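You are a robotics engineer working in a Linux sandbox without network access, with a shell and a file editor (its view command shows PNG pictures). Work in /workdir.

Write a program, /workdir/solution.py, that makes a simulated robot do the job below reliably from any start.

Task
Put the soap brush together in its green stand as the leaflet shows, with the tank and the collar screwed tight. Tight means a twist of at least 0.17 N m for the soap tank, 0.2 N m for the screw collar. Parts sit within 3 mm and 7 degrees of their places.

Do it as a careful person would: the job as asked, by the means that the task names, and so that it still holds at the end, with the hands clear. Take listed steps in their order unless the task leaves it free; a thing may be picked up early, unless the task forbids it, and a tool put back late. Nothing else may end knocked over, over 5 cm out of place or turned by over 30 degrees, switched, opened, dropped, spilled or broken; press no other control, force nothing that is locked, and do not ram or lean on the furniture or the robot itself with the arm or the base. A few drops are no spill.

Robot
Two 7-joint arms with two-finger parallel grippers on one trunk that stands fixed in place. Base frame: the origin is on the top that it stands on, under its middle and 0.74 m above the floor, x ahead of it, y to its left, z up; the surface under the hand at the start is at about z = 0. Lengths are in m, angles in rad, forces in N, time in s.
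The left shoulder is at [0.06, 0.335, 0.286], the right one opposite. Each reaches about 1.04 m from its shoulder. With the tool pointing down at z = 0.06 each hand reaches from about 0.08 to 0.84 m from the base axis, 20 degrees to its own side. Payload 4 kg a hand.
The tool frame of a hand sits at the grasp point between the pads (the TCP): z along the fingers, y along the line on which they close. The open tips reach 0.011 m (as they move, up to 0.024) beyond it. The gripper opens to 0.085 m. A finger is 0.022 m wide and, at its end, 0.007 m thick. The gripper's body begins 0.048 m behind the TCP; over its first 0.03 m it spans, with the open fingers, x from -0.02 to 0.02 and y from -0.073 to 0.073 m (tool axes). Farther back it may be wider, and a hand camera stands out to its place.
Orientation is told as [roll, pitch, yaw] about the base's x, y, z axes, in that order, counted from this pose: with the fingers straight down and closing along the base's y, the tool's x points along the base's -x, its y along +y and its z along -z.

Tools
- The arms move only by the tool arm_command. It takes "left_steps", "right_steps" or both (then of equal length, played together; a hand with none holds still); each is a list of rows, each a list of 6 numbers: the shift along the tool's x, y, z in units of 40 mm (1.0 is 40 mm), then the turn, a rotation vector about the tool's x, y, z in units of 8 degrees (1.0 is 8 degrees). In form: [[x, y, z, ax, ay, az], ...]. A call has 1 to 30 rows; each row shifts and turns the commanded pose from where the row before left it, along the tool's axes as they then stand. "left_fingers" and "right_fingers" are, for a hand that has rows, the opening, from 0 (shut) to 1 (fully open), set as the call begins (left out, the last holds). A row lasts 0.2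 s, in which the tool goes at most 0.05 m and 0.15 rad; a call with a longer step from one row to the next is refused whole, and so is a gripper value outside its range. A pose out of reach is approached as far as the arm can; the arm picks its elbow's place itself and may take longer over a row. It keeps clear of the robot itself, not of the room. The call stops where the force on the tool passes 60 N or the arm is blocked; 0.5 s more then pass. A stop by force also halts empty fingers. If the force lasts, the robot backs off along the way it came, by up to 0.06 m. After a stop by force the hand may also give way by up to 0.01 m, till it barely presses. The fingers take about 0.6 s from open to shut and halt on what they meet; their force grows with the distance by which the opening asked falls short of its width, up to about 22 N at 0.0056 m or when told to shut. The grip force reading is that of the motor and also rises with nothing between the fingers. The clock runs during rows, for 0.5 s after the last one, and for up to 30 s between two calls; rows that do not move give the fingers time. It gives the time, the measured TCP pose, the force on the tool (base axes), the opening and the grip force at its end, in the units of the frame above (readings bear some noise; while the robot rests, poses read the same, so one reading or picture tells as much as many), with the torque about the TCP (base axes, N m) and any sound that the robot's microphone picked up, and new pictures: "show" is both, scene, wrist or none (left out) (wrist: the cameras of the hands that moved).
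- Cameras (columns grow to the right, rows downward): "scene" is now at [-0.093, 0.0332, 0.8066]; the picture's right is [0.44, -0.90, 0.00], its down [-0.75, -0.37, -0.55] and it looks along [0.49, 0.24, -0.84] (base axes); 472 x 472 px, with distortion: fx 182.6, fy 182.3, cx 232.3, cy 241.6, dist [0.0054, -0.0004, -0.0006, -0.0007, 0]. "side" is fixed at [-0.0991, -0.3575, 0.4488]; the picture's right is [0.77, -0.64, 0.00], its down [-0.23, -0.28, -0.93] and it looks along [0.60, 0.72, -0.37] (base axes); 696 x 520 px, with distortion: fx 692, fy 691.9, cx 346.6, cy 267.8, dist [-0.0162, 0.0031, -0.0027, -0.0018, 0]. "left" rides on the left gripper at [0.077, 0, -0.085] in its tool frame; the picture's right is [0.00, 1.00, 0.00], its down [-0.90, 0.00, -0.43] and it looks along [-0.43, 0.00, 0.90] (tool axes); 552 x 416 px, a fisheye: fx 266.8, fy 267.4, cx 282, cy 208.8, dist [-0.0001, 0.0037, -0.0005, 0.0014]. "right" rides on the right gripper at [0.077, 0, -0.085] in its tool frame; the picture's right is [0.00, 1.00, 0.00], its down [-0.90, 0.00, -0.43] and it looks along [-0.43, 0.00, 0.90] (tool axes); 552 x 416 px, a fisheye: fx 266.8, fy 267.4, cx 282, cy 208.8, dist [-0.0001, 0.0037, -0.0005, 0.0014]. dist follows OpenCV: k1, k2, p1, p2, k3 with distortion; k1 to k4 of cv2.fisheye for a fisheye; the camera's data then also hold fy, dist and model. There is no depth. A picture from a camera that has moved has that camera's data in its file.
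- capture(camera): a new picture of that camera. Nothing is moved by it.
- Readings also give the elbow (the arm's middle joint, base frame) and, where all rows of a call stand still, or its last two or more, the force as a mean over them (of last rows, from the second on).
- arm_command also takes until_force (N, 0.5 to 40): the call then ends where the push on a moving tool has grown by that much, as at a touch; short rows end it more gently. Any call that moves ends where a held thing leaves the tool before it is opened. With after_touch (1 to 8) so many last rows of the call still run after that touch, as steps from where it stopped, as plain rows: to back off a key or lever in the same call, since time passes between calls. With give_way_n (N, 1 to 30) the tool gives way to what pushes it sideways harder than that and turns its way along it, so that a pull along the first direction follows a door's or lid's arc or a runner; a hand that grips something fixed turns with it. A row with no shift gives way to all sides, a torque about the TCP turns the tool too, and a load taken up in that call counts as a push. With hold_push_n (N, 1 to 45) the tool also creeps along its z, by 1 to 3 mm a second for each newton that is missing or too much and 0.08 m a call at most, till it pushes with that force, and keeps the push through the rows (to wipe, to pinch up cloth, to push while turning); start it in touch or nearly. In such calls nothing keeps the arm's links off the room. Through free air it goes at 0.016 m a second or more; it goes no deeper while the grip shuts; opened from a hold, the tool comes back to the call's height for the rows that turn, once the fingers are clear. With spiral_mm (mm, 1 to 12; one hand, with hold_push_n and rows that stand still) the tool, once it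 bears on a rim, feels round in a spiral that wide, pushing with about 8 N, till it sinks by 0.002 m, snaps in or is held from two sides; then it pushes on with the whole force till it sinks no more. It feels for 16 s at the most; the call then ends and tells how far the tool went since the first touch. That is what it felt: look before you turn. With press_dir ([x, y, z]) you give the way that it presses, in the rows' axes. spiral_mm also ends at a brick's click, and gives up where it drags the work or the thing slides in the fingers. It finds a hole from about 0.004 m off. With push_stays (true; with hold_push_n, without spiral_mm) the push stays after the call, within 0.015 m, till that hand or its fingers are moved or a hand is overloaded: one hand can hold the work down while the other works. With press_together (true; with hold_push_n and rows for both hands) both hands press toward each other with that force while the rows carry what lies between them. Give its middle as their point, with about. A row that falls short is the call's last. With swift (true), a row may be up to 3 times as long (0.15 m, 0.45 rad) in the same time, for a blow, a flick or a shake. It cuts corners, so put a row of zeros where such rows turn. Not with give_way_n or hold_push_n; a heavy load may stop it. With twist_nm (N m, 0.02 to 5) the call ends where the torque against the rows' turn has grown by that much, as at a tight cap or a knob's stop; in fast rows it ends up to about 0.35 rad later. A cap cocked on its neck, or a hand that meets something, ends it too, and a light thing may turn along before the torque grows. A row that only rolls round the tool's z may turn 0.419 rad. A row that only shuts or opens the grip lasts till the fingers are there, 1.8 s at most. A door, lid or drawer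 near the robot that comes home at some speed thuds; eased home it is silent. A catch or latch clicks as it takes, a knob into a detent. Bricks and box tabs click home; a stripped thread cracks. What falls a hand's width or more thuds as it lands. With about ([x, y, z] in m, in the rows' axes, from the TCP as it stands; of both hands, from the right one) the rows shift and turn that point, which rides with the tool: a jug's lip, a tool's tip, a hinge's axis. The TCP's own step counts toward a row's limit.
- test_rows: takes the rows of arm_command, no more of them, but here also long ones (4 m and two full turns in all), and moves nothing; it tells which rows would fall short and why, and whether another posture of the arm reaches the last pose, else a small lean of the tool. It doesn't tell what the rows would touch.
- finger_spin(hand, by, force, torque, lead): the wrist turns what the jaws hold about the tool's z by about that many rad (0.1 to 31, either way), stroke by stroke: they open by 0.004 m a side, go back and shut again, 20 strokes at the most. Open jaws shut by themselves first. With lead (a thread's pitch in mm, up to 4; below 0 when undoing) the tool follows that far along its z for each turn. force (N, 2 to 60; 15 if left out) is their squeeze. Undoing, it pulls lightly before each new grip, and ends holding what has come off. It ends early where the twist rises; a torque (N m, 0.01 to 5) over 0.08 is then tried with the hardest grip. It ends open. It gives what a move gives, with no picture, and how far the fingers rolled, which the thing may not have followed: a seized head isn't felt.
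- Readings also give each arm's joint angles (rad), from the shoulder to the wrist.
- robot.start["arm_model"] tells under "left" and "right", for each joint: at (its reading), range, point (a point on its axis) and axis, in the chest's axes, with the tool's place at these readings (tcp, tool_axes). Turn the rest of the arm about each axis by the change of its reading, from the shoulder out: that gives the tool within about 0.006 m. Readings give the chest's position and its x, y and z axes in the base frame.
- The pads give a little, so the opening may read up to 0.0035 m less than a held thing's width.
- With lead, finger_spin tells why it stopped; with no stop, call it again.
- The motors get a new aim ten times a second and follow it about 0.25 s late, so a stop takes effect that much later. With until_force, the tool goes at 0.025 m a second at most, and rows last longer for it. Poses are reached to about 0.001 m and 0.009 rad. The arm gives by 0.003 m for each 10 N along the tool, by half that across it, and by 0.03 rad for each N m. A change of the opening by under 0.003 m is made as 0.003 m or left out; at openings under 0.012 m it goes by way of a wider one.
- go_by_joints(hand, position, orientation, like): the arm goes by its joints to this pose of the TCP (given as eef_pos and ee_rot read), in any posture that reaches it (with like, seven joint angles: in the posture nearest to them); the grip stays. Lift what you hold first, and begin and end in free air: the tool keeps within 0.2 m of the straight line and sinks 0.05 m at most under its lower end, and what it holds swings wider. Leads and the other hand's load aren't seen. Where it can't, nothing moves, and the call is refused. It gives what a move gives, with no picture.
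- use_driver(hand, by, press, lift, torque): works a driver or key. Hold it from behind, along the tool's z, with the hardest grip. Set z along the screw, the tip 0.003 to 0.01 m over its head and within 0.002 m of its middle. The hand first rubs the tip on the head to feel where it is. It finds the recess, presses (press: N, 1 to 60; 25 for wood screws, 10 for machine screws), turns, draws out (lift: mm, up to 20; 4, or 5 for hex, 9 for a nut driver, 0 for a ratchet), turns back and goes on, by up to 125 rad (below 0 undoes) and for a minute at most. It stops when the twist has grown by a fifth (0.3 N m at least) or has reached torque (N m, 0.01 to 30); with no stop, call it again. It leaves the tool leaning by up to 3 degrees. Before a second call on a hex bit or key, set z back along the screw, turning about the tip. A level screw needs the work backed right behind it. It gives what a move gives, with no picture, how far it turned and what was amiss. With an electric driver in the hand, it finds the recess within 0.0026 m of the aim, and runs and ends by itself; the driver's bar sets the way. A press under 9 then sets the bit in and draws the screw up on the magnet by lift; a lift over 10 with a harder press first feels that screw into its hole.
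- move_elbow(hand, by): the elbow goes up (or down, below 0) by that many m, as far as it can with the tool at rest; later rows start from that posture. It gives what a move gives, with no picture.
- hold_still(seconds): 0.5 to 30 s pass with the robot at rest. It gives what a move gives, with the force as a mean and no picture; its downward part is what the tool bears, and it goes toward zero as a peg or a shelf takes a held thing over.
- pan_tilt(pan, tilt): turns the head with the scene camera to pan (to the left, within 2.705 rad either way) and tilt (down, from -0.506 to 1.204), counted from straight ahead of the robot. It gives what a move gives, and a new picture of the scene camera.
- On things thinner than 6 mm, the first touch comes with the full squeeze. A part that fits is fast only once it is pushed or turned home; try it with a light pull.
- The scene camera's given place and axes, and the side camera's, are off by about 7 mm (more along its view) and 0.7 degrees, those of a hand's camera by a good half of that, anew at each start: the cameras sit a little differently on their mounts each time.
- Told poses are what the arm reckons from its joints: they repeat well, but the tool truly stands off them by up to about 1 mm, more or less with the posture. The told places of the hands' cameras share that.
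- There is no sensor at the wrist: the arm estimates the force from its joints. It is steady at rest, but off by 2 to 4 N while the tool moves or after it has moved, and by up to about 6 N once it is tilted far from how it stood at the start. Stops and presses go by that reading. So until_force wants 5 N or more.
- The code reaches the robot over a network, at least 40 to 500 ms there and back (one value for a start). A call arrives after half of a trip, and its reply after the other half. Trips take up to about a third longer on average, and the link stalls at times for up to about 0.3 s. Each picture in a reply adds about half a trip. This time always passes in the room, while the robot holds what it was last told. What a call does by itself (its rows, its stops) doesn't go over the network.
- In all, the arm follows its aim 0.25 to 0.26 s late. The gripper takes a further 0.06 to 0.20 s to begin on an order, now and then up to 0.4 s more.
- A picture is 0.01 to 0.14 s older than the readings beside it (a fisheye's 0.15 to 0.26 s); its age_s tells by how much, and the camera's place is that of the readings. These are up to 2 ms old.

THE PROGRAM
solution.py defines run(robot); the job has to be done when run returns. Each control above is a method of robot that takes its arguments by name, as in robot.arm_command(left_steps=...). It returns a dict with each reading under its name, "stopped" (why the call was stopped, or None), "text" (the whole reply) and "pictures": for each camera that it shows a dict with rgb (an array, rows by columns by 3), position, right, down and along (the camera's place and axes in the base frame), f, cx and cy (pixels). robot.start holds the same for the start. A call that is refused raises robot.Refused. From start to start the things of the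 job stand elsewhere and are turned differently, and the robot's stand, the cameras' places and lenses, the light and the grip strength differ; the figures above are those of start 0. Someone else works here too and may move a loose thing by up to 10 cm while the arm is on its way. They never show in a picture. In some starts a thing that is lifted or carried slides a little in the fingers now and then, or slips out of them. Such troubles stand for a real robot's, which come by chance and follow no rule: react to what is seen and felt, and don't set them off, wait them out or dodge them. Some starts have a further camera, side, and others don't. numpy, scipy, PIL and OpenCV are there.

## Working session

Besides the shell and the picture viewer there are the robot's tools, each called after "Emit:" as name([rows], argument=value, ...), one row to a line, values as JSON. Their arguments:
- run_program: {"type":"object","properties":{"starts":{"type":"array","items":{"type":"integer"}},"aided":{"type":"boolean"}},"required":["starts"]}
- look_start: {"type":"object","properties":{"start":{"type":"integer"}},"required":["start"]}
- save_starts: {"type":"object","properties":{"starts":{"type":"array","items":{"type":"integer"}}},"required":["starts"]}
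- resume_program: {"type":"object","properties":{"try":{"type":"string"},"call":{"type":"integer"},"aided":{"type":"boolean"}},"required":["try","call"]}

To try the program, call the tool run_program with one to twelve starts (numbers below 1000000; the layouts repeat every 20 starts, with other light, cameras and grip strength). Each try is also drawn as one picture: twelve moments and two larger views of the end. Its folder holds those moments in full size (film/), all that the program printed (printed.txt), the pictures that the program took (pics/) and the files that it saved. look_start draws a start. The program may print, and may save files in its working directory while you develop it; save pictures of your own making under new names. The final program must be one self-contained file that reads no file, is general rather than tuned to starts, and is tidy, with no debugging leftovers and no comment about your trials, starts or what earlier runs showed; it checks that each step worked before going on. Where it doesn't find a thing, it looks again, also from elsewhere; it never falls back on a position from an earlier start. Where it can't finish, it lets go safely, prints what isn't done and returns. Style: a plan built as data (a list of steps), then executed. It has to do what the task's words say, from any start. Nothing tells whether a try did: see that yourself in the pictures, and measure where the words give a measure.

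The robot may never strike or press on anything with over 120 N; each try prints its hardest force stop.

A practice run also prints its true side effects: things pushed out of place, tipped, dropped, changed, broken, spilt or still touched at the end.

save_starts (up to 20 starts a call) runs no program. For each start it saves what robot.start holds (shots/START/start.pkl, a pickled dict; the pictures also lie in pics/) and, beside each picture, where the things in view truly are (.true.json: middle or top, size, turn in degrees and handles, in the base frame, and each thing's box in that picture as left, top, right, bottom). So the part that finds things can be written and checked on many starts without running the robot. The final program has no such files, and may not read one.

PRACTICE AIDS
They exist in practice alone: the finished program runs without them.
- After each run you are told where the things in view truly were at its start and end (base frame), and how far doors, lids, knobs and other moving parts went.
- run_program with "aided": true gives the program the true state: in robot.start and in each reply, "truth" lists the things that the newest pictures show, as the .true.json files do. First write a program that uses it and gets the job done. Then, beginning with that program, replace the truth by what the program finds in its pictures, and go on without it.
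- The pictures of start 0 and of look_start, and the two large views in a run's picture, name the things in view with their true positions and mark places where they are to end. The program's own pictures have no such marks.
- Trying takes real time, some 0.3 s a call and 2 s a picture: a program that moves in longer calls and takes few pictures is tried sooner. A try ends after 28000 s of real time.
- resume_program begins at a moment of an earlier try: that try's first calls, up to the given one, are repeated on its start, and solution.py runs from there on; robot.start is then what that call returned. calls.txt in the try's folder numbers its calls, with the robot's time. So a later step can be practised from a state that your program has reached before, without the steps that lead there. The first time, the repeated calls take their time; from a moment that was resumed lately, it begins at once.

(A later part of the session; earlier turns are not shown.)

```bash
cd /workdir && cat src/d_find.py src/e_motion.py
```

```text
# ---------------------------------------------------------------- finding the parts

SCAN_STEP = 0.002
TINT_SCALE = np.array([1, 2.5], np.float32)


def likeness(tints, part):
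    """For each pixel, from 0 to 1: whether it has the part's tint, and whether it has any but the table's."""
    tints, wanted = tints * TINT_SCALE, np.array(part.tint, np.float32) * TINT_SCALE
    size = np.linalg.norm(wanted)
    along, off = tints @ wanted / size, np.abs(tints @ [wanted[1], -wanted[0]]) / size
    like = (np.clip((along / size - 0.25) / 0.45, 0, 1) * np.clip(3.5 - along / size, 0, 1)
            * np.clip(2 - off / (0.08 + 0.25 * np.abs(along)), 0, 1))
    return like.astype(np.float32), np.clip(np.hypot(along, off) / 0.1 - 0.7, 0, 1).astype(np.float32)


def band(inner, outer):
    """A kernel that averages over a ring."""
    count = math.ceil(outer / SCAN_STEP)
    radius = np.hypot(*np.mgrid[-count:count + 1, -count:count + 1]) * SCAN_STEP
    kernel = ((radius >= inner) & (radius <= outer)).astype(np.float32)
    return kernel / kernel.sum()


def blobs(views, part, ground):
    """(score, place) for each patch of the part's tint and size with table round it, the likeliest first."""
    core, ring = band(0, 0.85 * part.radius), band(1.25 * part.radius + 0.004, 1.25 * part.radius + 0.012)
    points = ground + 0.6 * part.height * UP
    total, weight = 0.0, 1.0
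    for view in views:
        pixels = view.project(points)
        seen = view.flag(view.usable, pixels).astype(np.float32)
        like, foreign = (view.sample(image, pixels) * seen for image in likeness(view.tints, part))
        core_seen, ring_seen = cv2.filter2D(seen, -1, core), cv2.filter2D(seen, -1, ring)
        inside = cv2.filter2D(like, -1, core) / (core_seen + 1e-3)
        outside = cv2.filter2D(like + foreign, -1, ring) / (2 * ring_seen + 1e-3)
        worth = view.worth(points) * (core_seen > 0.9) * (ring_seen > 0.5)
        total, weight = total + worth * inside * (1 - outside), weight + worth
    scores = total / weight
    peaks = (scores == ndimage.maximum_filter(scores, 9)) & (scores > 0.2)
    return sorted(zip(scores[peaks], ground[peaks]), key=lambda blob: -blob[0])


def overlap(view, thing):
    """From 0 to 1: how well the patch of the part's tint matches its silhouette."""
    round_ = across_axis(thing.axis, np.linspace(0, 2 * math.pi, 21))
    rings = view.project(np.array([thing.foot + (r * round_ + z * thing.axis) * MM for r, z in thing.part.outline]))
    border = 0.012 * view.focal[0] / np.linalg.norm(thing.middle - view.place)
    low = np.clip(rings.min(axis=(0, 1)) - border, 0, view.size - 1).astype(int)
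    high = np.clip(rings.max(axis=(0, 1)) + border, low + 1, view.size).astype(int)
    window = np.s_[low[1]:high[1], low[0]:high[0]]
    shape = np.zeros((high - low)[::-1], np.uint8)
    rings = np.round((rings - low) * 16).astype(np.int32)
    for a, b in zip(rings, np.roll(rings, 1, axis=0)):
        for patch in np.stack([a[:-1], a[1:], b[1:], b[:-1]], axis=1):
            cv2.fillConvexPoly(shape, patch, 1, shift=4)
    near = view.usable[window] & (cv2.distanceTransform(1 - shape, cv2.DIST_L2, 3) < border)
    like = likeness(view.tints[window], thing.part)[0]
    return (like * shape)[near].sum() / (np.maximum(like, shape)[near].sum() + 1)


def nearest_views(views, point):
    worths = [view.worth(point) * view.flag(view.usable, view.project(point)) for view in views]
    return [views[k] for k in np.argsort(worths)[:-5:-1] if worths[k] > 0]


def judge(views, thing, reach):
    """The thing where it best fits the nearest pictures, and how well it does."""
    fits = [(view, *fit(view, thing, reach)) for view in nearest_views(views, thing.middle)]
    fits = [(fitted.foot, agreement * overlap(view, fitted)) for view, fitted, agreement in fits if agreement]
    if not fits:
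        return thing, 0.0
    feet, merits = zip(*fits)
    return Thing(thing.part, np.median(feet, axis=0), thing.axis), np.mean(merits)


def apart(a, b):
    return min(a.distance(b.middle[None])[0], b.distance(a.middle[None])[0]) > 0


def search(views, parts, known, ground, reach):
    """Those of the parts that the pictures show standing on this piece of the table, clear of the known things."""
    options = []
    for part in parts:
        found = [(standing(part, place), score) for score, place in blobs(views, part, ground)]
        found = [(thing, score) for thing, score in found if all(apart(thing, other) for other in known)][:4]
        judged = [(*judge(views, thing, reach), score) for thing, score in found]
        options.append([(thing, merit * score) for thing, merit, score in judged] + [(None, part.least)])
    choices = (choice for choice in product(*options)
               if all(apart(a, b) for a, b in combinations([thing for thing, _ in choice if thing], 2)))
    return {thing.part: thing for thing, _ in max(choices, key=lambda choice: sum(m for _, m in choice)) if thing}


def calibrate(views, things):
    """Corrects the cameras' mounts till the fingers show where they are and all pictures agree on the things."""
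    cameras = list({view.camera: None for view in views})
    fingers = [sight for camera, side in product(cameras, (-1, 1))
               for sight in sight_finger([view for view in views if view.camera is camera], side)]
    fits = [(view, k, *fit(view, thing, 0.005)) for view, (k, thing) in product(views, enumerate(things))]
    sights = [(view, k, view.project(fitted.middle)) for view, k, fitted, agreement in fits if agreement > 0.3]

    def miss(view, point, pixel):
        return (view.project(point) - pixel) / view.focal * np.linalg.norm(point - view.place) / MM

    def misses(unknowns):
        mounts, shifts = np.split(unknowns, [6 * len(cameras)])
        for camera, mount in zip(cameras, mounts.reshape(-1, 6)):
            camera.mount = mount * MM
        for view in views:
            view.remount()
        middles = [thing.middle + at(shift, 0) * MM for thing, shift in zip(things, shifts.reshape(-1, 2))]
        return np.concatenate([*(miss(*sight) / 0.2 for sight in fingers),
                               *(miss(view, middles[k], pixel) / 0.7 for view, k, pixel in sights),
                               mounts / np.tile([3, 3, 5, 6, 6, 6], len(cameras)), shifts / 20])

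    start = np.r_[np.ravel([camera.mount / MM for camera in cameras]), np.zeros(2 * len(things))]
    solved = least_squares(misses, start, loss="soft_l1", f_scale=2).x
    misses(solved)
    for thing, shift in zip(things, solved[6 * len(cameras):].reshape(-1, 2)):
        thing.foot = thing.foot + at(shift, 0) * MM


# ---------------------------------------------------------------- motion

ROW_SHIFT, ROW_TURN = 0.04, math.radians(8)
STILL = [0.0] * 6
PARKED = {"left": ((0.33, 0.64, 0.34), 1.4), "right": ((0.33, -0.48, 0.34), -1.4)}
FENCE = np.array([(1, 0, 0.693), (0.894, 0.447, 0.787), (0, 1, 0.8), (0, -1, 0.66)])     # a x + b y stays under c
DETOUR = np.array([0.5, 0.3, 0.2, 0.4, 0.5, 0.5, 0.3])     # how far a detour strays, by joint


class Rig:
    """The robot, its latest readings, and what is known of the table."""

    def __init__(self, robot):
        self.robot, self.readings = robot, robot.start
        self.arms = [Arm(self, hand) for hand in HANDS]
        self.room, self.things, self.dice = None, {}, np.random.default_rng(0)
        head = np.array(robot.start["pictures"]["scene"]["position"])
        mast = [(*(head * t), 0.036) for t in np.linspace(0, 1, 21)]
        posts = [(*at(arm.kinematics.shoulder, z), 0.058) for arm in self.arms for z in np.linspace(0.03, 0.3, 8)]
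        self.trunk = np.array(mast + posts)

    def other(self, arm):
        return self.arms[1 - self.arms.index(arm)]

    def clearance(self, spheres, ignore=()):
        """The least gap between these spheres and the room, the trunk or a part."""
        centres = spheres[:, :3]
        gaps = [thing.distance(centres) for part, thing in self.things.items() if part not in ignore]
        gaps.append(self.room.distance(centres) if self.room else centres[:, 2] - Room.TALLEST)
        gaps.append((FENCE[:, 2] - centres[:, :2] @ FENCE[:, :2].T).min(axis=1))
        return min((np.min(gaps, axis=0) - spheres[:, 3]).min(), gap_between(spheres, self.trunk))

    def in_sight(self, view, thing):
        """Whether a thing stands near the camera with nothing between them."""
        line = np.linspace(thing.middle + 0.03 * unit(view.place - thing.middle), view.place, 20)
        spheres = np.column_stack([line, np.full(len(line), thing.part.radius)])
        return view.worth(thing.middle) > 4 and self.clearance(spheres, [thing.part]) > -0.003


class Arm:
    def __init__(self, rig, hand):
        self.rig, self.hand = rig, hand
        self.kinematics = Kinematics(rig.robot.start, hand)
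        self.camera = Camera(rig.robot.start["pictures"][hand], self.position, self.axes)
        self.aim = (self.position, self.axes)
        self.load = None        # the held part as a Thing in the tool frame

    def reading(self, name):
        return np.array(self.rig.readings[f"{self.hand}_{name}"], float)

    position = property(lambda self: self.reading("eef_pos"))
    axes = property(lambda self: axes_from_angles(self.reading("ee_rot")))
    joints = property(lambda self: self.reading("joint angles"))
    width = property(lambda self: float(self.reading("width")))
    parked = property(lambda self: np.linalg.norm(self.position - PARKED[self.hand][0]) < 0.02)

    def spheres(self, posture, opening=None):
        """The arm, the hand and its load at a posture."""
        tcp, axes, joints, _ = self.kinematics.forward(posture)
        hand = hand_spheres(self.width if opening is None else opening)
        if self.load:
            hand = np.vstack([hand, self.load.spheres()])
        return np.vstack([link_spheres(joints, tcp), placed(hand, tcp, axes)])

    def grips(self, part):
        return part.width * MM - 0.0017 < self.width < 2 * part.radius + 0.003

    def look(self):
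        picture = self.rig.robot.capture(camera=self.hand)["pictures"][self.hand]
        return View(picture, self.camera, self.position, self.axes, self.width)

    def command(self, rows, opening=None, **stops):
        """Sets the fingers if asked, then plays rows, 30 to a call; returns why they were stopped, or None."""
        options = dict(stops)
        if opening is not None:
            rows = [STILL, *rows]
            options[f"{self.hand}_fingers"] = float(np.clip(opening / FULL_OPENING, 0, 1))
        for first in range(0, len(rows), 30):
            options[f"{self.hand}_steps"] = np.array(rows[first:first + 30], float).tolist()
            self.rig.readings = self.rig.robot.arm_command(**options)
            if self.rig.readings["stopped"]:
                break
        return self.rig.readings["stopped"]

    def set_opening(self, opening):
        if abs(opening - self.width) > 0.002:
            self.command([STILL], opening)

    def slide(self, position, axes=None, opening=None, step=0.04, **stops):
        """A straight move with a steady turn from the pose last commanded; tells whether one of `stops` ended it."""
        start, start_axes = self.aim
        axes = start_axes if axes is None else axes
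        turn = Rotation.from_matrix(start_axes.T @ axes).as_rotvec()
        count = max(1, math.ceil(np.linalg.norm(position - start) / step), math.ceil(np.linalg.norm(turn) / 0.14))
        shifts = np.diff(np.linspace(start, position, count + 1).round(4), axis=0)      # the arm aims in 0.1 mm
        rows = [np.r_[Rotation.from_rotvec(-turn * k / count).apply(shift @ start_axes) / ROW_SHIFT,
                      turn / count / ROW_TURN] for k, shift in enumerate(shifts)]
        stopped = self.command(rows, opening, **stops)
        self.aim = (position, axes)
        if stopped:
            way = unit(position - start)
            self.aim = (start + way * (way @ (self.position - start)), self.axes if turn @ turn > 1e-3 else axes)
        if np.linalg.norm(self.aim[0] - self.position) > 0.008 or stopped and not stops:
            self.aim = (self.position, self.axes)
            raise Trouble(f"the {self.hand} hand fell short of its aim ({stopped or 'out of reach'})")
        return bool(stopped)

    def rise(self, by, **options):
        return self.slide(self.aim[0] + by * UP, **options)

    def wiggle(self, radius, press):
        """Goes once round a small circle, aimed this much lower than the tool stands."""
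        position, axes = self.aim
        circle = [radius * level(angle) - press * UP for angle in np.arange(7) * math.pi / 3]
        shifts = np.diff([np.zeros(3), *circle, -press * UP], axis=0)
        stopped = self.command([np.r_[axes.T @ shift / ROW_SHIFT, 0, 0, 0] for shift in shifts])
        self.aim = (self.position if stopped else position - press * UP, axes)

    def raised(self, posture, height):
        """A like posture with the tool at that height, drawn in or out as far as the reach asks."""
        tcp, axes, _, _ = self.kinematics.forward(posture)
        if tcp[2] >= height:
            return posture
        outward = at(tcp - self.kinematics.shoulder, 0)
        toward_middle = unit(outward) * np.sign(0.45 - np.linalg.norm(outward))
        for give in (0, 0.05, 0.1, 0.15):
            lifted = self.kinematics.refine(at(tcp, height) + give * toward_middle, axes, posture)
            if lifted is not None and self.kinematics.margin(lifted) > 0.03 and abs(lifted - posture).max() < 1.5:
                return lifted
        return posture

    def routes(self, start, goal):
        """Ways to a posture, the simplest first: straight, over ever higher, then by ever wider detours."""
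        ends = [(self.raised(start, height), self.raised(goal, height))
                for height in (0.0, 0.13, 0.17, 0.22, 0.28, 0.34, 0.42)]
        for leave, arrive in ends:
            yield [start, leave, arrive, goal]
        dice, (low, high) = self.rig.dice, self.kinematics.limits.T
        for spread in np.linspace(0.2, 1.0, 4000):
            leave, arrive = (ends[dice.integers(len(ends))][k] for k in (0, 1))
            shares = np.sort(dice.random((dice.integers(1, 3), 1)), axis=0)
            detours = leave + shares * (arrive - leave) + spread * DETOUR * dice.normal(size=(len(shares), 7))
            detours[:, 1] = np.maximum(detours[:, 1] - 0.5 * spread, -0.3)
            yield [start, leave, *np.clip(detours, low + 0.1, high - 0.1), arrive, goal]

    def route(self, goal):
        """Hops of the joints to a posture: the simplest way that keeps clear of everything."""
        other = self.rig.other(self)
        other_arm = other.spheres(other.joints)

        def gap(spheres):
            return min(self.rig.clearance(spheres[UPPER:]), gap_between(spheres, other_arm),
                       gap_between(spheres[LINKS:], spheres[:UPPER]), min(spheres[:, 2] - spheres[:, 3]))

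        ends = [(spheres, gap(spheres)) for spheres in map(self.spheres, (self.joints, goal))]

        @cache
        def clear(posture):
            spheres = self.spheres(np.array(posture))
            wanted = [end_gap - 0.005 + 0.1 * max(np.abs(spheres - end).max() - 0.03, 0) for end, end_gap in ends]
            return gap(spheres) >= min(0.02, *wanted)

        for stops in self.routes(self.joints, goal):
            hops = steps_along(stops, 0.7, 3.2)
            for posture in hops[:-1]:       # a pose with the wrist straight doesn't tell the posture
                posture[5] = math.copysign(max(abs(posture[5]), 0.2), posture[5])
            if all(clear(tuple(q)) for step in (4, 0.32, 0.04) for q in steps_along([stops[0], *hops], step, 6 * step)):
                return hops
        raise Trouble(f"the {self.hand} arm has no clear way")

    def travel(self, goal):
        for posture in self.route(goal):
            tcp, axes, _, _ = self.kinematics.forward(posture)
            self.rig.readings = self.rig.robot.go_by_joints(
                hand=self.hand, position=tcp.tolist(), orientation=angles_from_axes(axes).tolist(),
                like=posture.tolist())
            if self.rig.readings["stopped"]:
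                self.aim = (self.position, self.axes)
                raise Trouble(f"the {self.hand} arm was {self.rig.readings['stopped']}")
            self.aim = (tcp, axes)

    def go(self, position, axes):
        postures = self.kinematics.postures(np.array(position, float), axes)
        if not postures:
            raise Trouble(f"a place is out of the {self.hand} hand's reach")
        self.travel(postures[0])

    def park(self):
        position, heading = PARKED[self.hand]
        if not self.parked:
            self.go(position, tool_axes(heading))


def steps_along(stops, step, roll_step):
    """Postures after the first stop, by way of the others, with no joint turning by more than a step."""
    steps = []
    for start, goal in zip(stops, stops[1:]):
        change = np.abs(goal - start)
        if change.max() > 0.002:
            steps += list(np.linspace(start, goal, math.ceil(max(change[:6].max() / step, change[6] / roll_step)) + 1)[1:])
    return steps
```

```bash
cd /workdir && cat src/f_plans.py
```

```text
# ---------------------------------------------------------------- choosing grasps

HEADINGS = np.arange(24) * math.pi / 12
TILTS = (0.0, 0.2, -0.2, 0.35, -0.35)
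AMPLE = 0.015           # a gap that needs no bettering
LOOK_BACK = 0.04        # with a part in hand the camera looks from this far aside
HOLDER_TILT, HOLDER_TIPS, HOLDER_REACH = 1.187, 0.0245, 0.009
TURNER_TIPS = 0.068     # lower fingertips would meet those of the holding hand
FLATTEST = 1.24         # the most tilt with which a hand can set a part on the table
STROKES = ((0.55, 1.1), (0.6, 0.55), (-0.05, 0.55))     # where a stroke begins, from the holder's heading, and its length


def wide(part):
    """An opening between whose fingers the camera sees the part."""
    return min(FULL_OPENING, part.width * MM + 0.026)


def narrow(part):
    """An opening that just passes over the part."""
    return part.width * MM + 0.014


def grip_pose(part, foot, heading, tilt):
    """Where the tool holds a standing part."""
    axes = tool_axes(heading, tilt)
    height = max(part.tips * MM, 0.002 + 0.011 * abs(math.sin(tilt)))
    return foot + height * UP - tip_reach(part.width * MM) * axes[:, 2], axes


def pick_poses(thing, heading, tilt):
    """(position, axes, opening) well over a part, just over it and round it."""
    part = thing.part
    position, axes = grip_pose(part, thing.foot, heading, tilt)
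    over = position + (part.height - part.tips * MM) * UP
    return [(over + 0.06 * UP, axes, wide(part)), (over + 0.012 * UP, axes, wide(part)), (position, axes, narrow(part))]


def fallen_poses(thing, bearing, tilt):
    """Like poses for a part that has fallen over; `bearing` counts from the way its top points."""
    part, axes = thing.part, tool_axes(thing.heading + bearing, tilt)
    waist = thing.foot + part.waist * MM * thing.axis
    depth = min(0.006, (waist[2] - 0.0015 - 0.011 * abs(math.sin(tilt))) / math.cos(tilt))
    position = waist + (depth - tip_reach(part.width * MM)) * axes[:, 2]
    over = position + (2 * thing.middle[2] - waist[2] + 0.008) * UP
    span = 2 * part.radius
    return [(over + rise * UP, axes, min(FULL_OPENING, span + 0.026)) for rise in (0.06, 0.012)] + [
        (position, axes, span + 0.014)]


def rest_pose(load, xy, axes):
    """Where the tool is when its load, or a fingertip, comes down on a spot of the table."""
    thing = Thing(load.part, axes @ load.foot, axes @ load.axis)
    fingertips = tip_reach(load.part.width * MM) * axes[2, 2] - 0.011 * abs(axes[2, 0])
    return at(xy[:2] - thing.middle[:2], -min(thing.bottom, fingertips))


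def place_poses(part, xy, top, heading, tilt):
    """(position, axes, opening) with a held part beside the stack, over it and on it."""
    position, axes = grip_pose(part, at(xy, 0), heading, tilt)
    return [(position + (top + 0.03) * UP - LOOK_BACK * level(heading), axes, narrow(part)),
            (position + (top + 0.012) * UP, axes, narrow(part)),
            (position + (part.seat + part.thread) * MM * UP, axes, narrow(part))]


def holder_poses(xy, top, heading):
    """The poses on the way to holding the seated bristle head from the side, just over the stand's rim."""
    axes = tool_axes(heading, HOLDER_TILT)
    corner = at(xy, HOLDER_TIPS) + HOLDER_REACH * level(heading)
    position = corner + 0.011 * axes[:, 0] - tip_reach(HEAD.width * MM) * axes[:, 2]
    back = position - 0.02 * level(heading)
    return [(place, axes, FULL_OPENING) for place in (back + (top + 0.01) * UP, back + 0.04 * UP, back, position)]


def sinking(part, turned):
    return min(part.thread * MM, turned / (2 * math.pi) * PITCH)


def turner_pose(part, xy, heading, turned=0.0):
    """Where the tool holds a part that has been turned so far on its thread."""
    tips = max(TURNER_TIPS, (part.seat + part.thread + part.tips) * MM - sinking(part, turned))
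    return at(xy, tips + tip_reach(part.width * MM)), tool_axes(heading)


def follow(arm, poses, ignore, first=None):
    """Like postures for a run of poses, and the least gap that they leave; no postures if one is out of reach."""
    postures = arm.kinematics.postures(*poses[0][:2])[:1] if first is None else [first]
    for position, axes, _ in poses[1:] if postures else ():
        postures.append(arm.kinematics.refine(position, axes, postures[-1]))
        if postures[-1] is None or arm.kinematics.margin(postures[-1]) < 0.05:
            return [], 0.0
    gaps = [arm.rig.clearance(arm.spheres(posture, pose[2])[UPPER:], ignore) for posture, pose in zip(postures, poses)]
    return postures, min(gaps, default=0.0)


def ways(arm, poses_for, ignore):
    """(merit, heading, first posture) for each heading at which the arm can take a run of poses."""
    found = []
    for heading in HEADINGS:
        postures, gap = follow(arm, poses_for(heading), ignore)
        if postures:
            margin = min(map(arm.kinematics.margin, postures))
            found.append((min(gap, AMPLE) + 0.05 * min(gap, 0.04) + 0.002 * min(margin, 0.5), heading, postures[0]))
    return found


def best_of(options, failed, complaint):
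    """The option of most merit, unlike those that have failed, among those that leave room enough."""
    options = [option for option in options if option.merit > -0.02]
    if not options:
        raise Trouble(complaint)
    return max(options, key=lambda option: option.merit - 0.004 * sum(map(option.resembles, failed)))


@dataclass
class Grasp:
    """How a part is taken and how it is put in its place."""

    merit: float
    arm: Arm
    tilt: float
    pick_heading: float
    place_heading: float

    def resembles(self, other):
        return self.arm is other.arm and abs(wrap(self.pick_heading - other.pick_heading)) < 0.5


def choose_grasp(rig, thing, stack, failed):
    """The roomiest and quickest way to bring a thing to the stack, unlike the ways that have failed."""
    part, xy, top = thing.part, rig.things[STAND].foot, top_of(rig, stack)
    grasps = []
    for tilt in TILTS:
        for arm in rig.arms:
            picks = ways(arm, lambda heading: pick_poses(thing, heading, tilt), [part])
            places = picks and ways(arm, lambda heading: place_poses(part, xy, top, heading, tilt), [*stack, part])
            for (pick_merit, pick_heading, a), (place_merit, place_heading, b) in product(picks, places):
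                effort = abs(a[6] - arm.joints[6]) + 2 * abs(a[6] - b[6]) + 4 * arm.parked + 40 * abs(tilt)
                merit = min(pick_merit, place_merit) - 0.0005 * effort
                grasps.append(Grasp(merit, arm, tilt, pick_heading, place_heading))
        if any(grasp.merit > AMPLE - 0.005 for grasp in grasps):
            break
    return best_of(grasps, failed, f"no hand has room to take the {part.name}")


@dataclass
class Lift:
    """How a fallen part is taken, and the tilt with which it is then set down."""

    merit: float
    arm: Arm
    bearing: float
    tilt: float
    end_tilt: float

    def resembles(self, other):
        return (self.arm, self.bearing) == (other.arm, other.bearing)


def choose_lift(rig, thing, failed):
    """The roomiest way to turn a fallen part toward upright, or else to move it to where there is more room."""
    inverted, lifts = thing.lean > 3, []
    for arm, bearing, tilt in product(rig.arms, HEADINGS if inverted else (0, math.pi), (-0.5, *TILTS)):
        postures, gap = follow(arm, fallen_poses(thing, bearing, tilt), [thing.part])
        wanted = tilt + (math.pi / 2 if inverted else thing.lean)
        turns = (inverted or bearing == 0) and wanted < FLATTEST + 0.35
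        if postures:
            merit = min(gap, 0.008) - (0.005 * abs(wanted - FLATTEST) if turns else 0.008 + 0.005 * abs(tilt))
            merit += 0.002 * min(0.5, *map(arm.kinematics.margin, postures))
            lifts.append(Lift(merit, arm, bearing, tilt, min(wanted, FLATTEST) if turns else tilt))
    return best_of(lifts, failed, f"no hand has room to take the fallen {thing.part.name}")


def choose_spot(arm, tilt):
    """The pose in which to set the held part down with this tilt, near by and with room all round."""
    rig, radius, poses = arm.rig, arm.load.part.radius, []
    for spot in table_grid((0.26, 0.48), (-0.04, 0.38), 0.04).reshape(-1, 3):
        def poses_for(heading):
            axes = tool_axes(heading, tilt)
            return [(rest_pose(arm.load, spot, axes) + rise * UP, axes, 2 * radius + 0.016) for rise in (0.06, 0)]

        room = min(rig.clearance(np.array([[*spot, radius]]) + [0, 0, 0.01, 0]), 0.06)
        for merit, heading, posture in ways(arm, poses_for, []) if room > 0.02 else ():
            effort = abs(posture - arm.joints).sum() + 10 * np.linalg.norm(spot - arm.position)
            poses.append((merit + 0.3 * room - 0.001 * effort, poses_for(heading)[1][:2]))
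    if not poses:
        raise Trouble("there is no free spot on the table")
    return max(poses, key=lambda pose: pose[0])[1]


@dataclass
class Hold:
    """How one hand holds the brush while the other screws a part on, and the postures in which they begin."""

    merit: float
    holder: Arm
    heading: float
    holder_posture: np.ndarray
    turner_heading: float
    turner_posture: np.ndarray
    stroke: float

    def resembles(self, other):
        return self.holder is other.holder and abs(wrap(self.heading - other.heading)) < 0.3


def choose_hold(rig, part, stack, failed):
    """The roomiest way for both hands to screw a part on, unlike the ways that have failed."""
    xy, top = rig.things[STAND].foot, top_of(rig, stack)
    holds = []
    for holder, heading in product(rig.arms, np.arange(36) * math.pi / 18):
        turner = rig.other(holder)
        for lead, stroke in STROKES:
            poses = [(*turner_pose(part, xy, heading + lead - stroke * share), narrow(part)) for share in (0, 0.5, 1)]
            turning, turner_gap = follow(turner, [(poses[0][0] + 0.08 * UP, *poses[0][1:]), *poses], stack)
            if turning:
                break
        poses = holder_poses(xy, top, heading)
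        for first in holder.kinematics.swings(*poses[0][:2]) if turning else ():
            holding, holder_gap = follow(holder, poses, stack, first)
            if holding:
                between = min(arms_gap(holder.spheres(holding[-1]), turner.spheres(q)) for q in turning)
                merit = min(turner_gap, holder_gap, between - 0.01, 0.03) + 0.01 * stroke
                merit += 0.03 * min(0.2, *map(holder.kinematics.margin, holding))
                merit -= 0.005 * abs(first[2]) + 0.004 * abs(first[4])
                holds.append(Hold(merit, holder, heading, first, heading + lead, turning[0], stroke))
    return best_of(holds, failed, "the hands have no room to hold and turn the brush")


def arms_gap(first, second):
    """The least gap between the spheres of two arms, but for that from hand to hand."""
    return min(gap_between(first[:LINKS], second), gap_between(first, second[:LINKS]))


def choose_lookout(rig, stack):
    """A hand and a pose from which to see the stack between the open fingers."""
    position = at(rig.things[STAND].foot, top_of(rig, stack) + 0.085)
    found = [(merit - 0.0005 * abs(posture[6] - arm.joints[6]), arm, heading) for arm in rig.arms
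             for merit, heading, posture in ways(arm, lambda heading: [(position, tool_axes(heading), FULL_OPENING)], stack)]
    if not found:
        raise Trouble("the stand is out of reach")
    _, arm, heading = max(found, key=lambda way: way[0])
    return arm, position, tool_axes(heading)


def top_of(rig, stack):
    return max(rig.things[part].foot[2] + part.height for part in stack)
```

```bash
cd /workdir && cat src/g_job.py
```

```text
# ---------------------------------------------------------------- the job

FIND = ("find", None)
PLAN = [FIND,
        ("fit", HEAD), ("fit", VALVE), ("fit", SPRING), ("fit", PISTON),
        ("fit", TANK), ("screw", TANK),
        ("fit", BUTTON),
        ("fit", COLLAR), ("screw", COLLAR)]
ATTEMPTS = 7

SURVEY = [("left", (0.33, 0.36, 0.32), 1.9), ("left", *PARKED["left"]),
          ("right", (0.25, 0.05, 0.30), 2.9), ("right", (0.33, 0.10, 0.30), 1.57), ("right", (0.55, -0.12, 0.35), 0.0),
          ("right", (0.32, -0.05, 0.30), -0.9), ("right", *PARKED["right"]),
          ("left", (0.55, 0.36, 0.35), 0.0), ("left", (0.55, 0.10, 0.35), 0.0), ("left", (0.33, 0.17, 0.30), -1.57)]
TABLE = table_grid((0.05, 0.7), (-0.35, 0.65), SCAN_STEP)
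WIGGLES = (1 * MM, 1.5 * MM, 2.5 * MM, 3.5 * MM, 3.5 * MM)
FINE_TURN = 0.08


class Job:
    def __init__(self, robot):
        self.rig = Rig(robot)
        self.things = self.rig.things
        self.done = set()
        self.failed = defaultdict(list)     # the grasps and holds that each step has begun with
        self.turned = defaultdict(float)    # how far each part has gone on its thread
        self.doubted = set()
        self.origin = None                  # the pose in which the held part was taken

    @property
    def stack(self):
        """The stand and what is in it, from the bottom up."""
        return [STAND] + [part for part in PARTS if ("fit", part) in self.done]

    # ---- looking

    def find(self, _):
        """Surveys the table till every part is found, from new sides each time."""
        first = STAND not in self.things
        views = self.survey(0.0)
        if not first:
            self.follow_stack(views)
            self.review_stack()
        for swing in (None, 0.9, -0.9):
            views += self.survey(swing) if swing else []
            missing = self.sight(views, first)
            if not missing:
                return
        raise Lost(f"the {missing[0].name} is nowhere to be seen")

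    def survey(self, swing):
        """Pictures from well above the table; with a swing, from other places and sides."""
        arms, views = dict(zip(HANDS, self.rig.arms)), []
        for arm in arms.values():
            arm.set_opening(FULL_OPENING)
            if not self.rig.room and arm.position[2] < 0.3:
                arm.slide(at(arm.position, 0.32))
        if self.rig.room:
            arms["right"].park()
        for hand, position, heading in SURVEY:
            if swing and position != PARKED[hand][0]:
                position, heading = position + 0.05 * np.array([-0.5, swing, 0]), heading + swing
            with suppress(Trouble) if swing else nullcontext():
                arms[hand].go(position, tool_axes(heading))
                views.append(arms[hand].look())
        return views

    def sight(self, views, first):
        """Places the loose parts and maps the room; returns the parts that the pictures don't show."""
        found = {} if first else {part: self.things[part] for part in self.stack}
        if first:
            calibrate(views, [])
        found |= search(views, [part for part in PARTS if part.radius > 0.012 and part not in found],
                        found.values(), TABLE, 0.01)
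        if first:
            calibrate(views, list(found.values()))
        found |= search(views, [part for part in PARTS if part.radius <= 0.012 and part not in found],
                        found.values(), TABLE, 0.004)
        self.things.clear()
        self.things.update(found)
        self.rig.room = Room(views, found.values())
        return [part for part in PARTS if part not in found]

    def seated(self, part):
        """A part as it should now stand in the stack."""
        lift = 0 if ("screw", part) in self.done else part.thread * MM - sinking(part, self.turned[part])
        return standing(part, self.things[STAND].foot, part.seat * MM + lift)

    def restack(self, xy):
        self.things[STAND] = standing(STAND, xy)
        self.things.update({part: self.seated(part) for part in self.stack})

    def fit_stacked(self, view, part, reach):
        """A part of the stack where the picture shows it, and how well it matches."""
        around = [self.things[other] for other in self.stack if other is not part]
        thing, agreement = fit(view, self.seated(part), reach, around)
        return thing, agreement, overlap(view, thing) if agreement else 0.0

    def locate_stack(self, view, reach=0.006):
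        """Sets the stack's place by the highest of its broad parts."""
        part = [part for part in self.stack if part.radius > 0.02][-1]
        thing, agreement, match = self.fit_stacked(view, part, reach)
        if agreement < 0.4 or match < 0.2:
            raise Lost(f"the {part.name} is not where it stood")
        self.restack(thing.foot)

    def follow_stack(self, views):
        """Moves the stack to where most pictures show it."""
        part = [part for part in self.stack if part.radius > 0.02][-1]
        for reach in (0.01, 0.12):
            fits = [self.fit_stacked(view, part, reach) for view in nearest_views(views, self.things[part].middle)]
            feet = [thing.foot for thing, agreement, match in fits if agreement > 0.35 and match > 0.3]
            if len(feet) > 1:
                return self.restack(np.median(feet, axis=0))
        raise Lost("the stand is nowhere to be seen")

    def shows_seated(self, view, part):
        _, agreement, match = self.fit_stacked(view, part, 0.004 if part is SPRING else 0.0025)
        return agreement > 0.45 and agreement * match > part.least

    def review_stack(self):
        """Looks at the stack from close by, to learn which part is now its highest."""
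        arm, position, axes = choose_lookout(self.rig, self.stack)
        self.rig.other(arm).park()
        arm.go(position, axes)
        view = arm.look()
        self.locate_stack(view)
        coming = PARTS[len(self.stack):][:1]
        if coming and coming[0] not in self.things and self.shows_seated(view, coming[0]):
            self.done.add(("fit", coming[0]))
        while self.stack[-1].radius < 0.02 and not self.shows_seated(view, self.stack[-1]):
            self.things.pop(self.stack[-1])
            self.done.remove(("fit", self.stack[-1]))
        self.restack(self.things[STAND].foot)

    def check_loose(self, view, target=None):
        """Sets the target's place by the picture, and sees that the loose parts round it haven't been moved."""
        for part, thing in self.things.items():
            others = [other for other in self.things.values() if other is not thing]
            if part is target:
                self.things[part], agreement = fit(view, thing, 0.006, others)
                if agreement < 0.3 or agreement * overlap(view, self.things[part]) < 0.1:
                    raise Lost(f"the {part.name} is not where it stood")
            elif part not in self.stack and (target, part) not in self.doubted and self.rig.in_sight(view, thing):
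                fitted, agreement = fit(view, thing, 0.005)
                if agreement and agreement * overlap(view, fitted) < 0.07:
                    self.doubted.add((target, part))
                    raise Lost(f"the {part.name} is not where it stood")

    # ---- putting a part in its place

    def stand_up(self, part):
        """Brings a fallen part a step nearer to standing upright."""
        lift = choose_lift(self.rig, self.things[part], self.failed["lift", part])
        self.failed["lift", part].append(lift)
        self.rig.other(lift.arm).park()
        self.pick(lift.arm, part, lambda thing: fallen_poses(thing, lift.bearing, lift.tilt))
        self.failed["lift", part].pop()
        self.origin = choose_spot(lift.arm, lift.end_tilt)
        self.put_back(lift.arm)

    def fit(self, part):
        for _ in range(4):
            if self.things[part].lean:
                self.stand_up(part)
        grasp = choose_grasp(self.rig, self.things[part], self.stack, self.failed["fit", part])
        self.failed["fit", part].append(grasp)
        arm = grasp.arm
        self.rig.other(arm).park()
        self.pick(arm, part, lambda thing: pick_poses(thing, grasp.pick_heading, grasp.tilt))
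        self.insert(arm, part, grasp)
        height = self.seated(part).middle[2] + 0.05
        self.release(arm, max(height, top_of(self.rig, self.stack) + 0.05 + part.height / 2) - self.seated(part).foot[2])
        view = arm.look()
        if part.radius < 0.02:
            self.locate_stack(view)
        if not self.shows_seated(view, part):
            raise Lost(f"the {part.name} is not seen in its place")
        self.done.add(("fit", part))
        self.restack(self.things[STAND].foot)
        self.locate_stack(view)

    def pick(self, arm, part, poses_for):
        """Takes a loose part after two looks, and lifts it."""
        position, axes, opening = poses_for(self.things[part])[0]
        arm.set_opening(opening)
        arm.go(position, axes)
        self.check_loose(arm.look(), part)
        arm.slide(*poses_for(self.things[part])[1])
        self.check_loose(arm.look(), part)
        _, (over, axes, _), (position, _, opening) = poses_for(self.things[part])
        if np.linalg.norm(over - arm.aim[0]) > 1.5 * MM:
            arm.slide(over)
        if arm.slide(position, axes, opening, until_force=8) and arm.position[2] > position[2] + 2 * MM:
            raise Lost(f"the fingers met something on their way to the {part.name}")
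        arm.set_opening(part.grip)
        if not arm.grips(part):
            raise Lost(f"the fingers did not close on the {part.name}")
        thing = self.things.pop(part)
        arm.load = Thing(part, axes.T @ (thing.foot - position), axes.T @ thing.axis)
        self.origin = (position, axes)
        arm.rise(0.075)

    def check_load(self, arm, view):
        """Sees that the held part still sits in the fingers as it was taken."""
        part = arm.load.part
        if not arm.grips(part):
            raise Lost(f"the {part.name} has slipped out of the fingers")
        if misfit(view, Thing(part, view.tcp + view.tool @ arm.load.foot, view.tool @ arm.load.axis)) > 1.09:
            raise Trouble(f"the {part.name} has slid in the fingers")

    def insert(self, arm, part, grasp):
        """Brings the held part over the stack and feels it down into its seat."""
        def poses():
            return place_poses(part, self.things[STAND].foot, top_of(self.rig, self.stack),
                               grasp.place_heading, grasp.tilt)

        arm.go(*poses()[0][:2])
        view = arm.look()
        self.check_load(arm, view)
        self.locate_stack(view)
        _, (over, axes, _), (seat, _, _) = poses()
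        arm.slide(over, axes)
        for radius in (*WIGGLES, None):
            arm.slide(seat - 0.003 * UP, step=0.0025, until_force=6)
            height = arm.position[2]
            if not arm.grips(part):
                raise Lost(f"the {part.name} has slipped out of the fingers")
            if height < seat[2] + min(part.guide / 2, 4.5) * MM:
                return
            if radius:
                arm.wiggle(radius, 0.0025)
                if height - arm.position[2] < 0.0015:
                    arm.rise(0.004)
        raise Trouble(f"the {part.name} does not go down into its seat")

    def release(self, arm, lift):
        arm.load = None
        arm.set_opening(arm.width + 0.016)
        arm.rise(lift)

    def put_back(self, arm):
        """Sets the held part down where it was taken."""
        part, (position, axes) = arm.load.part, self.origin
        arm.go(position + 0.05 * UP, axes)
        arm.slide(position + 0.015 * UP)
        arm.slide(position - 0.004 * UP, step=0.0025, until_force=6)
        held = Thing(part, position + axes @ arm.load.foot, axes @ arm.load.axis)
        lean = min(np.radians([0, *part.leans]), key=lambda lean: abs(lean - held.lean))
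        self.things[part] = resting(part, held.middle, lean, held.heading)
        self.release(arm, max(part.height, 2 * part.radius) + 0.03)

    # ---- screwing a part tight

    def screw(self, part):
        hold = choose_hold(self.rig, part, self.stack, self.failed["screw", part])
        self.failed["screw", part].append(hold)
        holder, turner = hold.holder, self.rig.other(hold.holder)
        turner.park()
        self.take_hold(holder, hold)
        turner.set_opening(wide(part))
        turner.travel(hold.turner_posture)
        self.locate_stack(turner.look())
        position, axes = turner_pose(part, self.things[STAND].foot, hold.turner_heading, self.turned[part])
        turner.slide(position + 0.04 * UP, axes)
        if turner.slide(position, axes, narrow(part), until_force=8) and turner.position[2] > position[2] + 2 * MM:
            raise Lost(f"the fingers met something on their way to the {part.name}")
        self.tighten(part, hold)
        turner.slide(turner.aim[0] + 0.08 * UP, opening=narrow(part))
        turner.park()
        above, _, back, _ = holder_poses(self.things[STAND].foot, top_of(self.rig, self.stack), hold.heading)
        holder.slide(*back)
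        holder.slide(*above)
        self.locate_stack(holder.look())
        self.done.add(("screw", part))

    def take_hold(self, holder, hold):
        """Grips the bristle head from the side, so that it can't turn."""
        holder.set_opening(FULL_OPENING)
        holder.travel(hold.holder_posture)
        view = holder.look()
        self.locate_stack(view)
        self.check_loose(view)
        above, _, back, round_ = holder_poses(self.things[STAND].foot, top_of(self.rig, self.stack), hold.heading)
        holder.slide(*above[:2])
        for position, axes, _ in (back, round_):
            if holder.slide(position, axes, until_force=8) and np.linalg.norm(holder.position - position) > 2 * MM:
                raise Lost("the fingers met something on their way to the bristle head")
        holder.set_opening(HEAD.grip)
        if not holder.grips(HEAD):
            raise Lost("the fingers did not close on the bristle head")

    def twist(self, holder):
        """The clockwise torque about the brush's axis that the resting hand feels."""
        arm = holder.position - self.things[STAND].foot
        return -(holder.reading("torque") + np.cross(arm, holder.reading("wrist_force")))[2]

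    def tighten(self, part, hold):
        """Turns in strokes, and toward the thread's end in small steps, till the holding hand feels the twist."""
        holder, turner, heading = hold.holder, self.rig.other(hold.holder), hold.turner_heading
        xy, length = self.things[STAND].foot, part.thread * MM / PITCH * 2 * math.pi
        slack = []
        while self.turned[part] < 1.75 * length:
            turner.slide(*turner_pose(part, xy, heading, self.turned[part]), narrow(part))
            slack.append(self.twist(holder))
            before, rolled = self.turned[part], 0.0
            while rolled < hold.stroke - FINE_TURN:
                step = np.clip(length - 0.9 - self.turned[part], FINE_TURN, hold.stroke - rolled)
                position, axes = turner_pose(part, xy, heading - rolled - step, before + rolled + step)
                turner.slide(position - 0.5 * MM * UP, axes, None if rolled else part.grip, twist_nm=0.6)
                if not (turner.grips(part) and holder.grips(HEAD)):
                    raise Lost(f"the {part.name} is no longer between the fingers")
                rolled = max(rolled + 0.02, wrap(heading - math.atan2(turner.axes[1, 0], turner.axes[0, 0])))
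                self.turned[part] = before + rolled
                spare = np.interp(self.turned[part] - length, (0.5, 2), (0.18, 0.08))   # weak fingers slip sooner
                if self.feels(holder, np.mean(slack[-5:]) + part.tight + spare):
                    if self.turned[part] < length - 0.8 * math.pi:
                        raise Trouble(f"the {part.name} binds before it is down")
                    return
        raise Trouble(f"the {part.name} turns without getting tight")

    def feels(self, holder, twist):
        """Whether the holding hand feels this twist, and still does in the mean of more readings."""
        readings = [self.twist(holder)]
        while np.mean(readings) > twist and len(readings) < 3:
            self.rig.readings = self.rig.robot.hold_still(seconds=0.5)
            readings.append(self.twist(holder))
        return np.mean(readings) > twist

    # ---- after a setback

    def let_go(self):
        """Frees the hands, the higher one first, and takes them well above the table."""
        for arm in sorted(self.rig.arms, key=lambda arm: -arm.position[2]):
            with suppress(Trouble, self.rig.robot.Refused):
                if not arm.load and arm.position[2] < 0.17:
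                    arm.set_opening(min(FULL_OPENING, arm.width + 0.014))
                if arm.position[2] < 0.17:
                    arm.slide(at(arm.position, 0.17), until_force=20)
                if arm.load and arm.grips(arm.load.part):
                    self.put_back(arm)
                elif arm.load:
                    arm.load = None
                arm.park()
        if len(self.things) < len(PARTS):
            self.done.discard(FIND)


def run(robot):
    job, setbacks = Job(robot), Counter()
    while (step := next((step for step in PLAN if step not in job.done), None)) and setbacks[step] < ATTEMPTS:
        verb, part = step
        try:
            getattr(job, verb)(part)
            job.done.add(step)
        except (Trouble, robot.Refused) as trouble:
            print(f"Setback: {trouble}.")
            setbacks[step] += 1
            if isinstance(trouble, Lost):
                job.done.discard(FIND)
            job.let_go()
    job.let_go()
    undone = [f"{verb} the {part.name}" for verb, part in PLAN[1:] if (verb, part) not in job.done]
    print(f"Not done: {', '.join(undone)}." if undone else "The brush is put together and screwed tight.")
```

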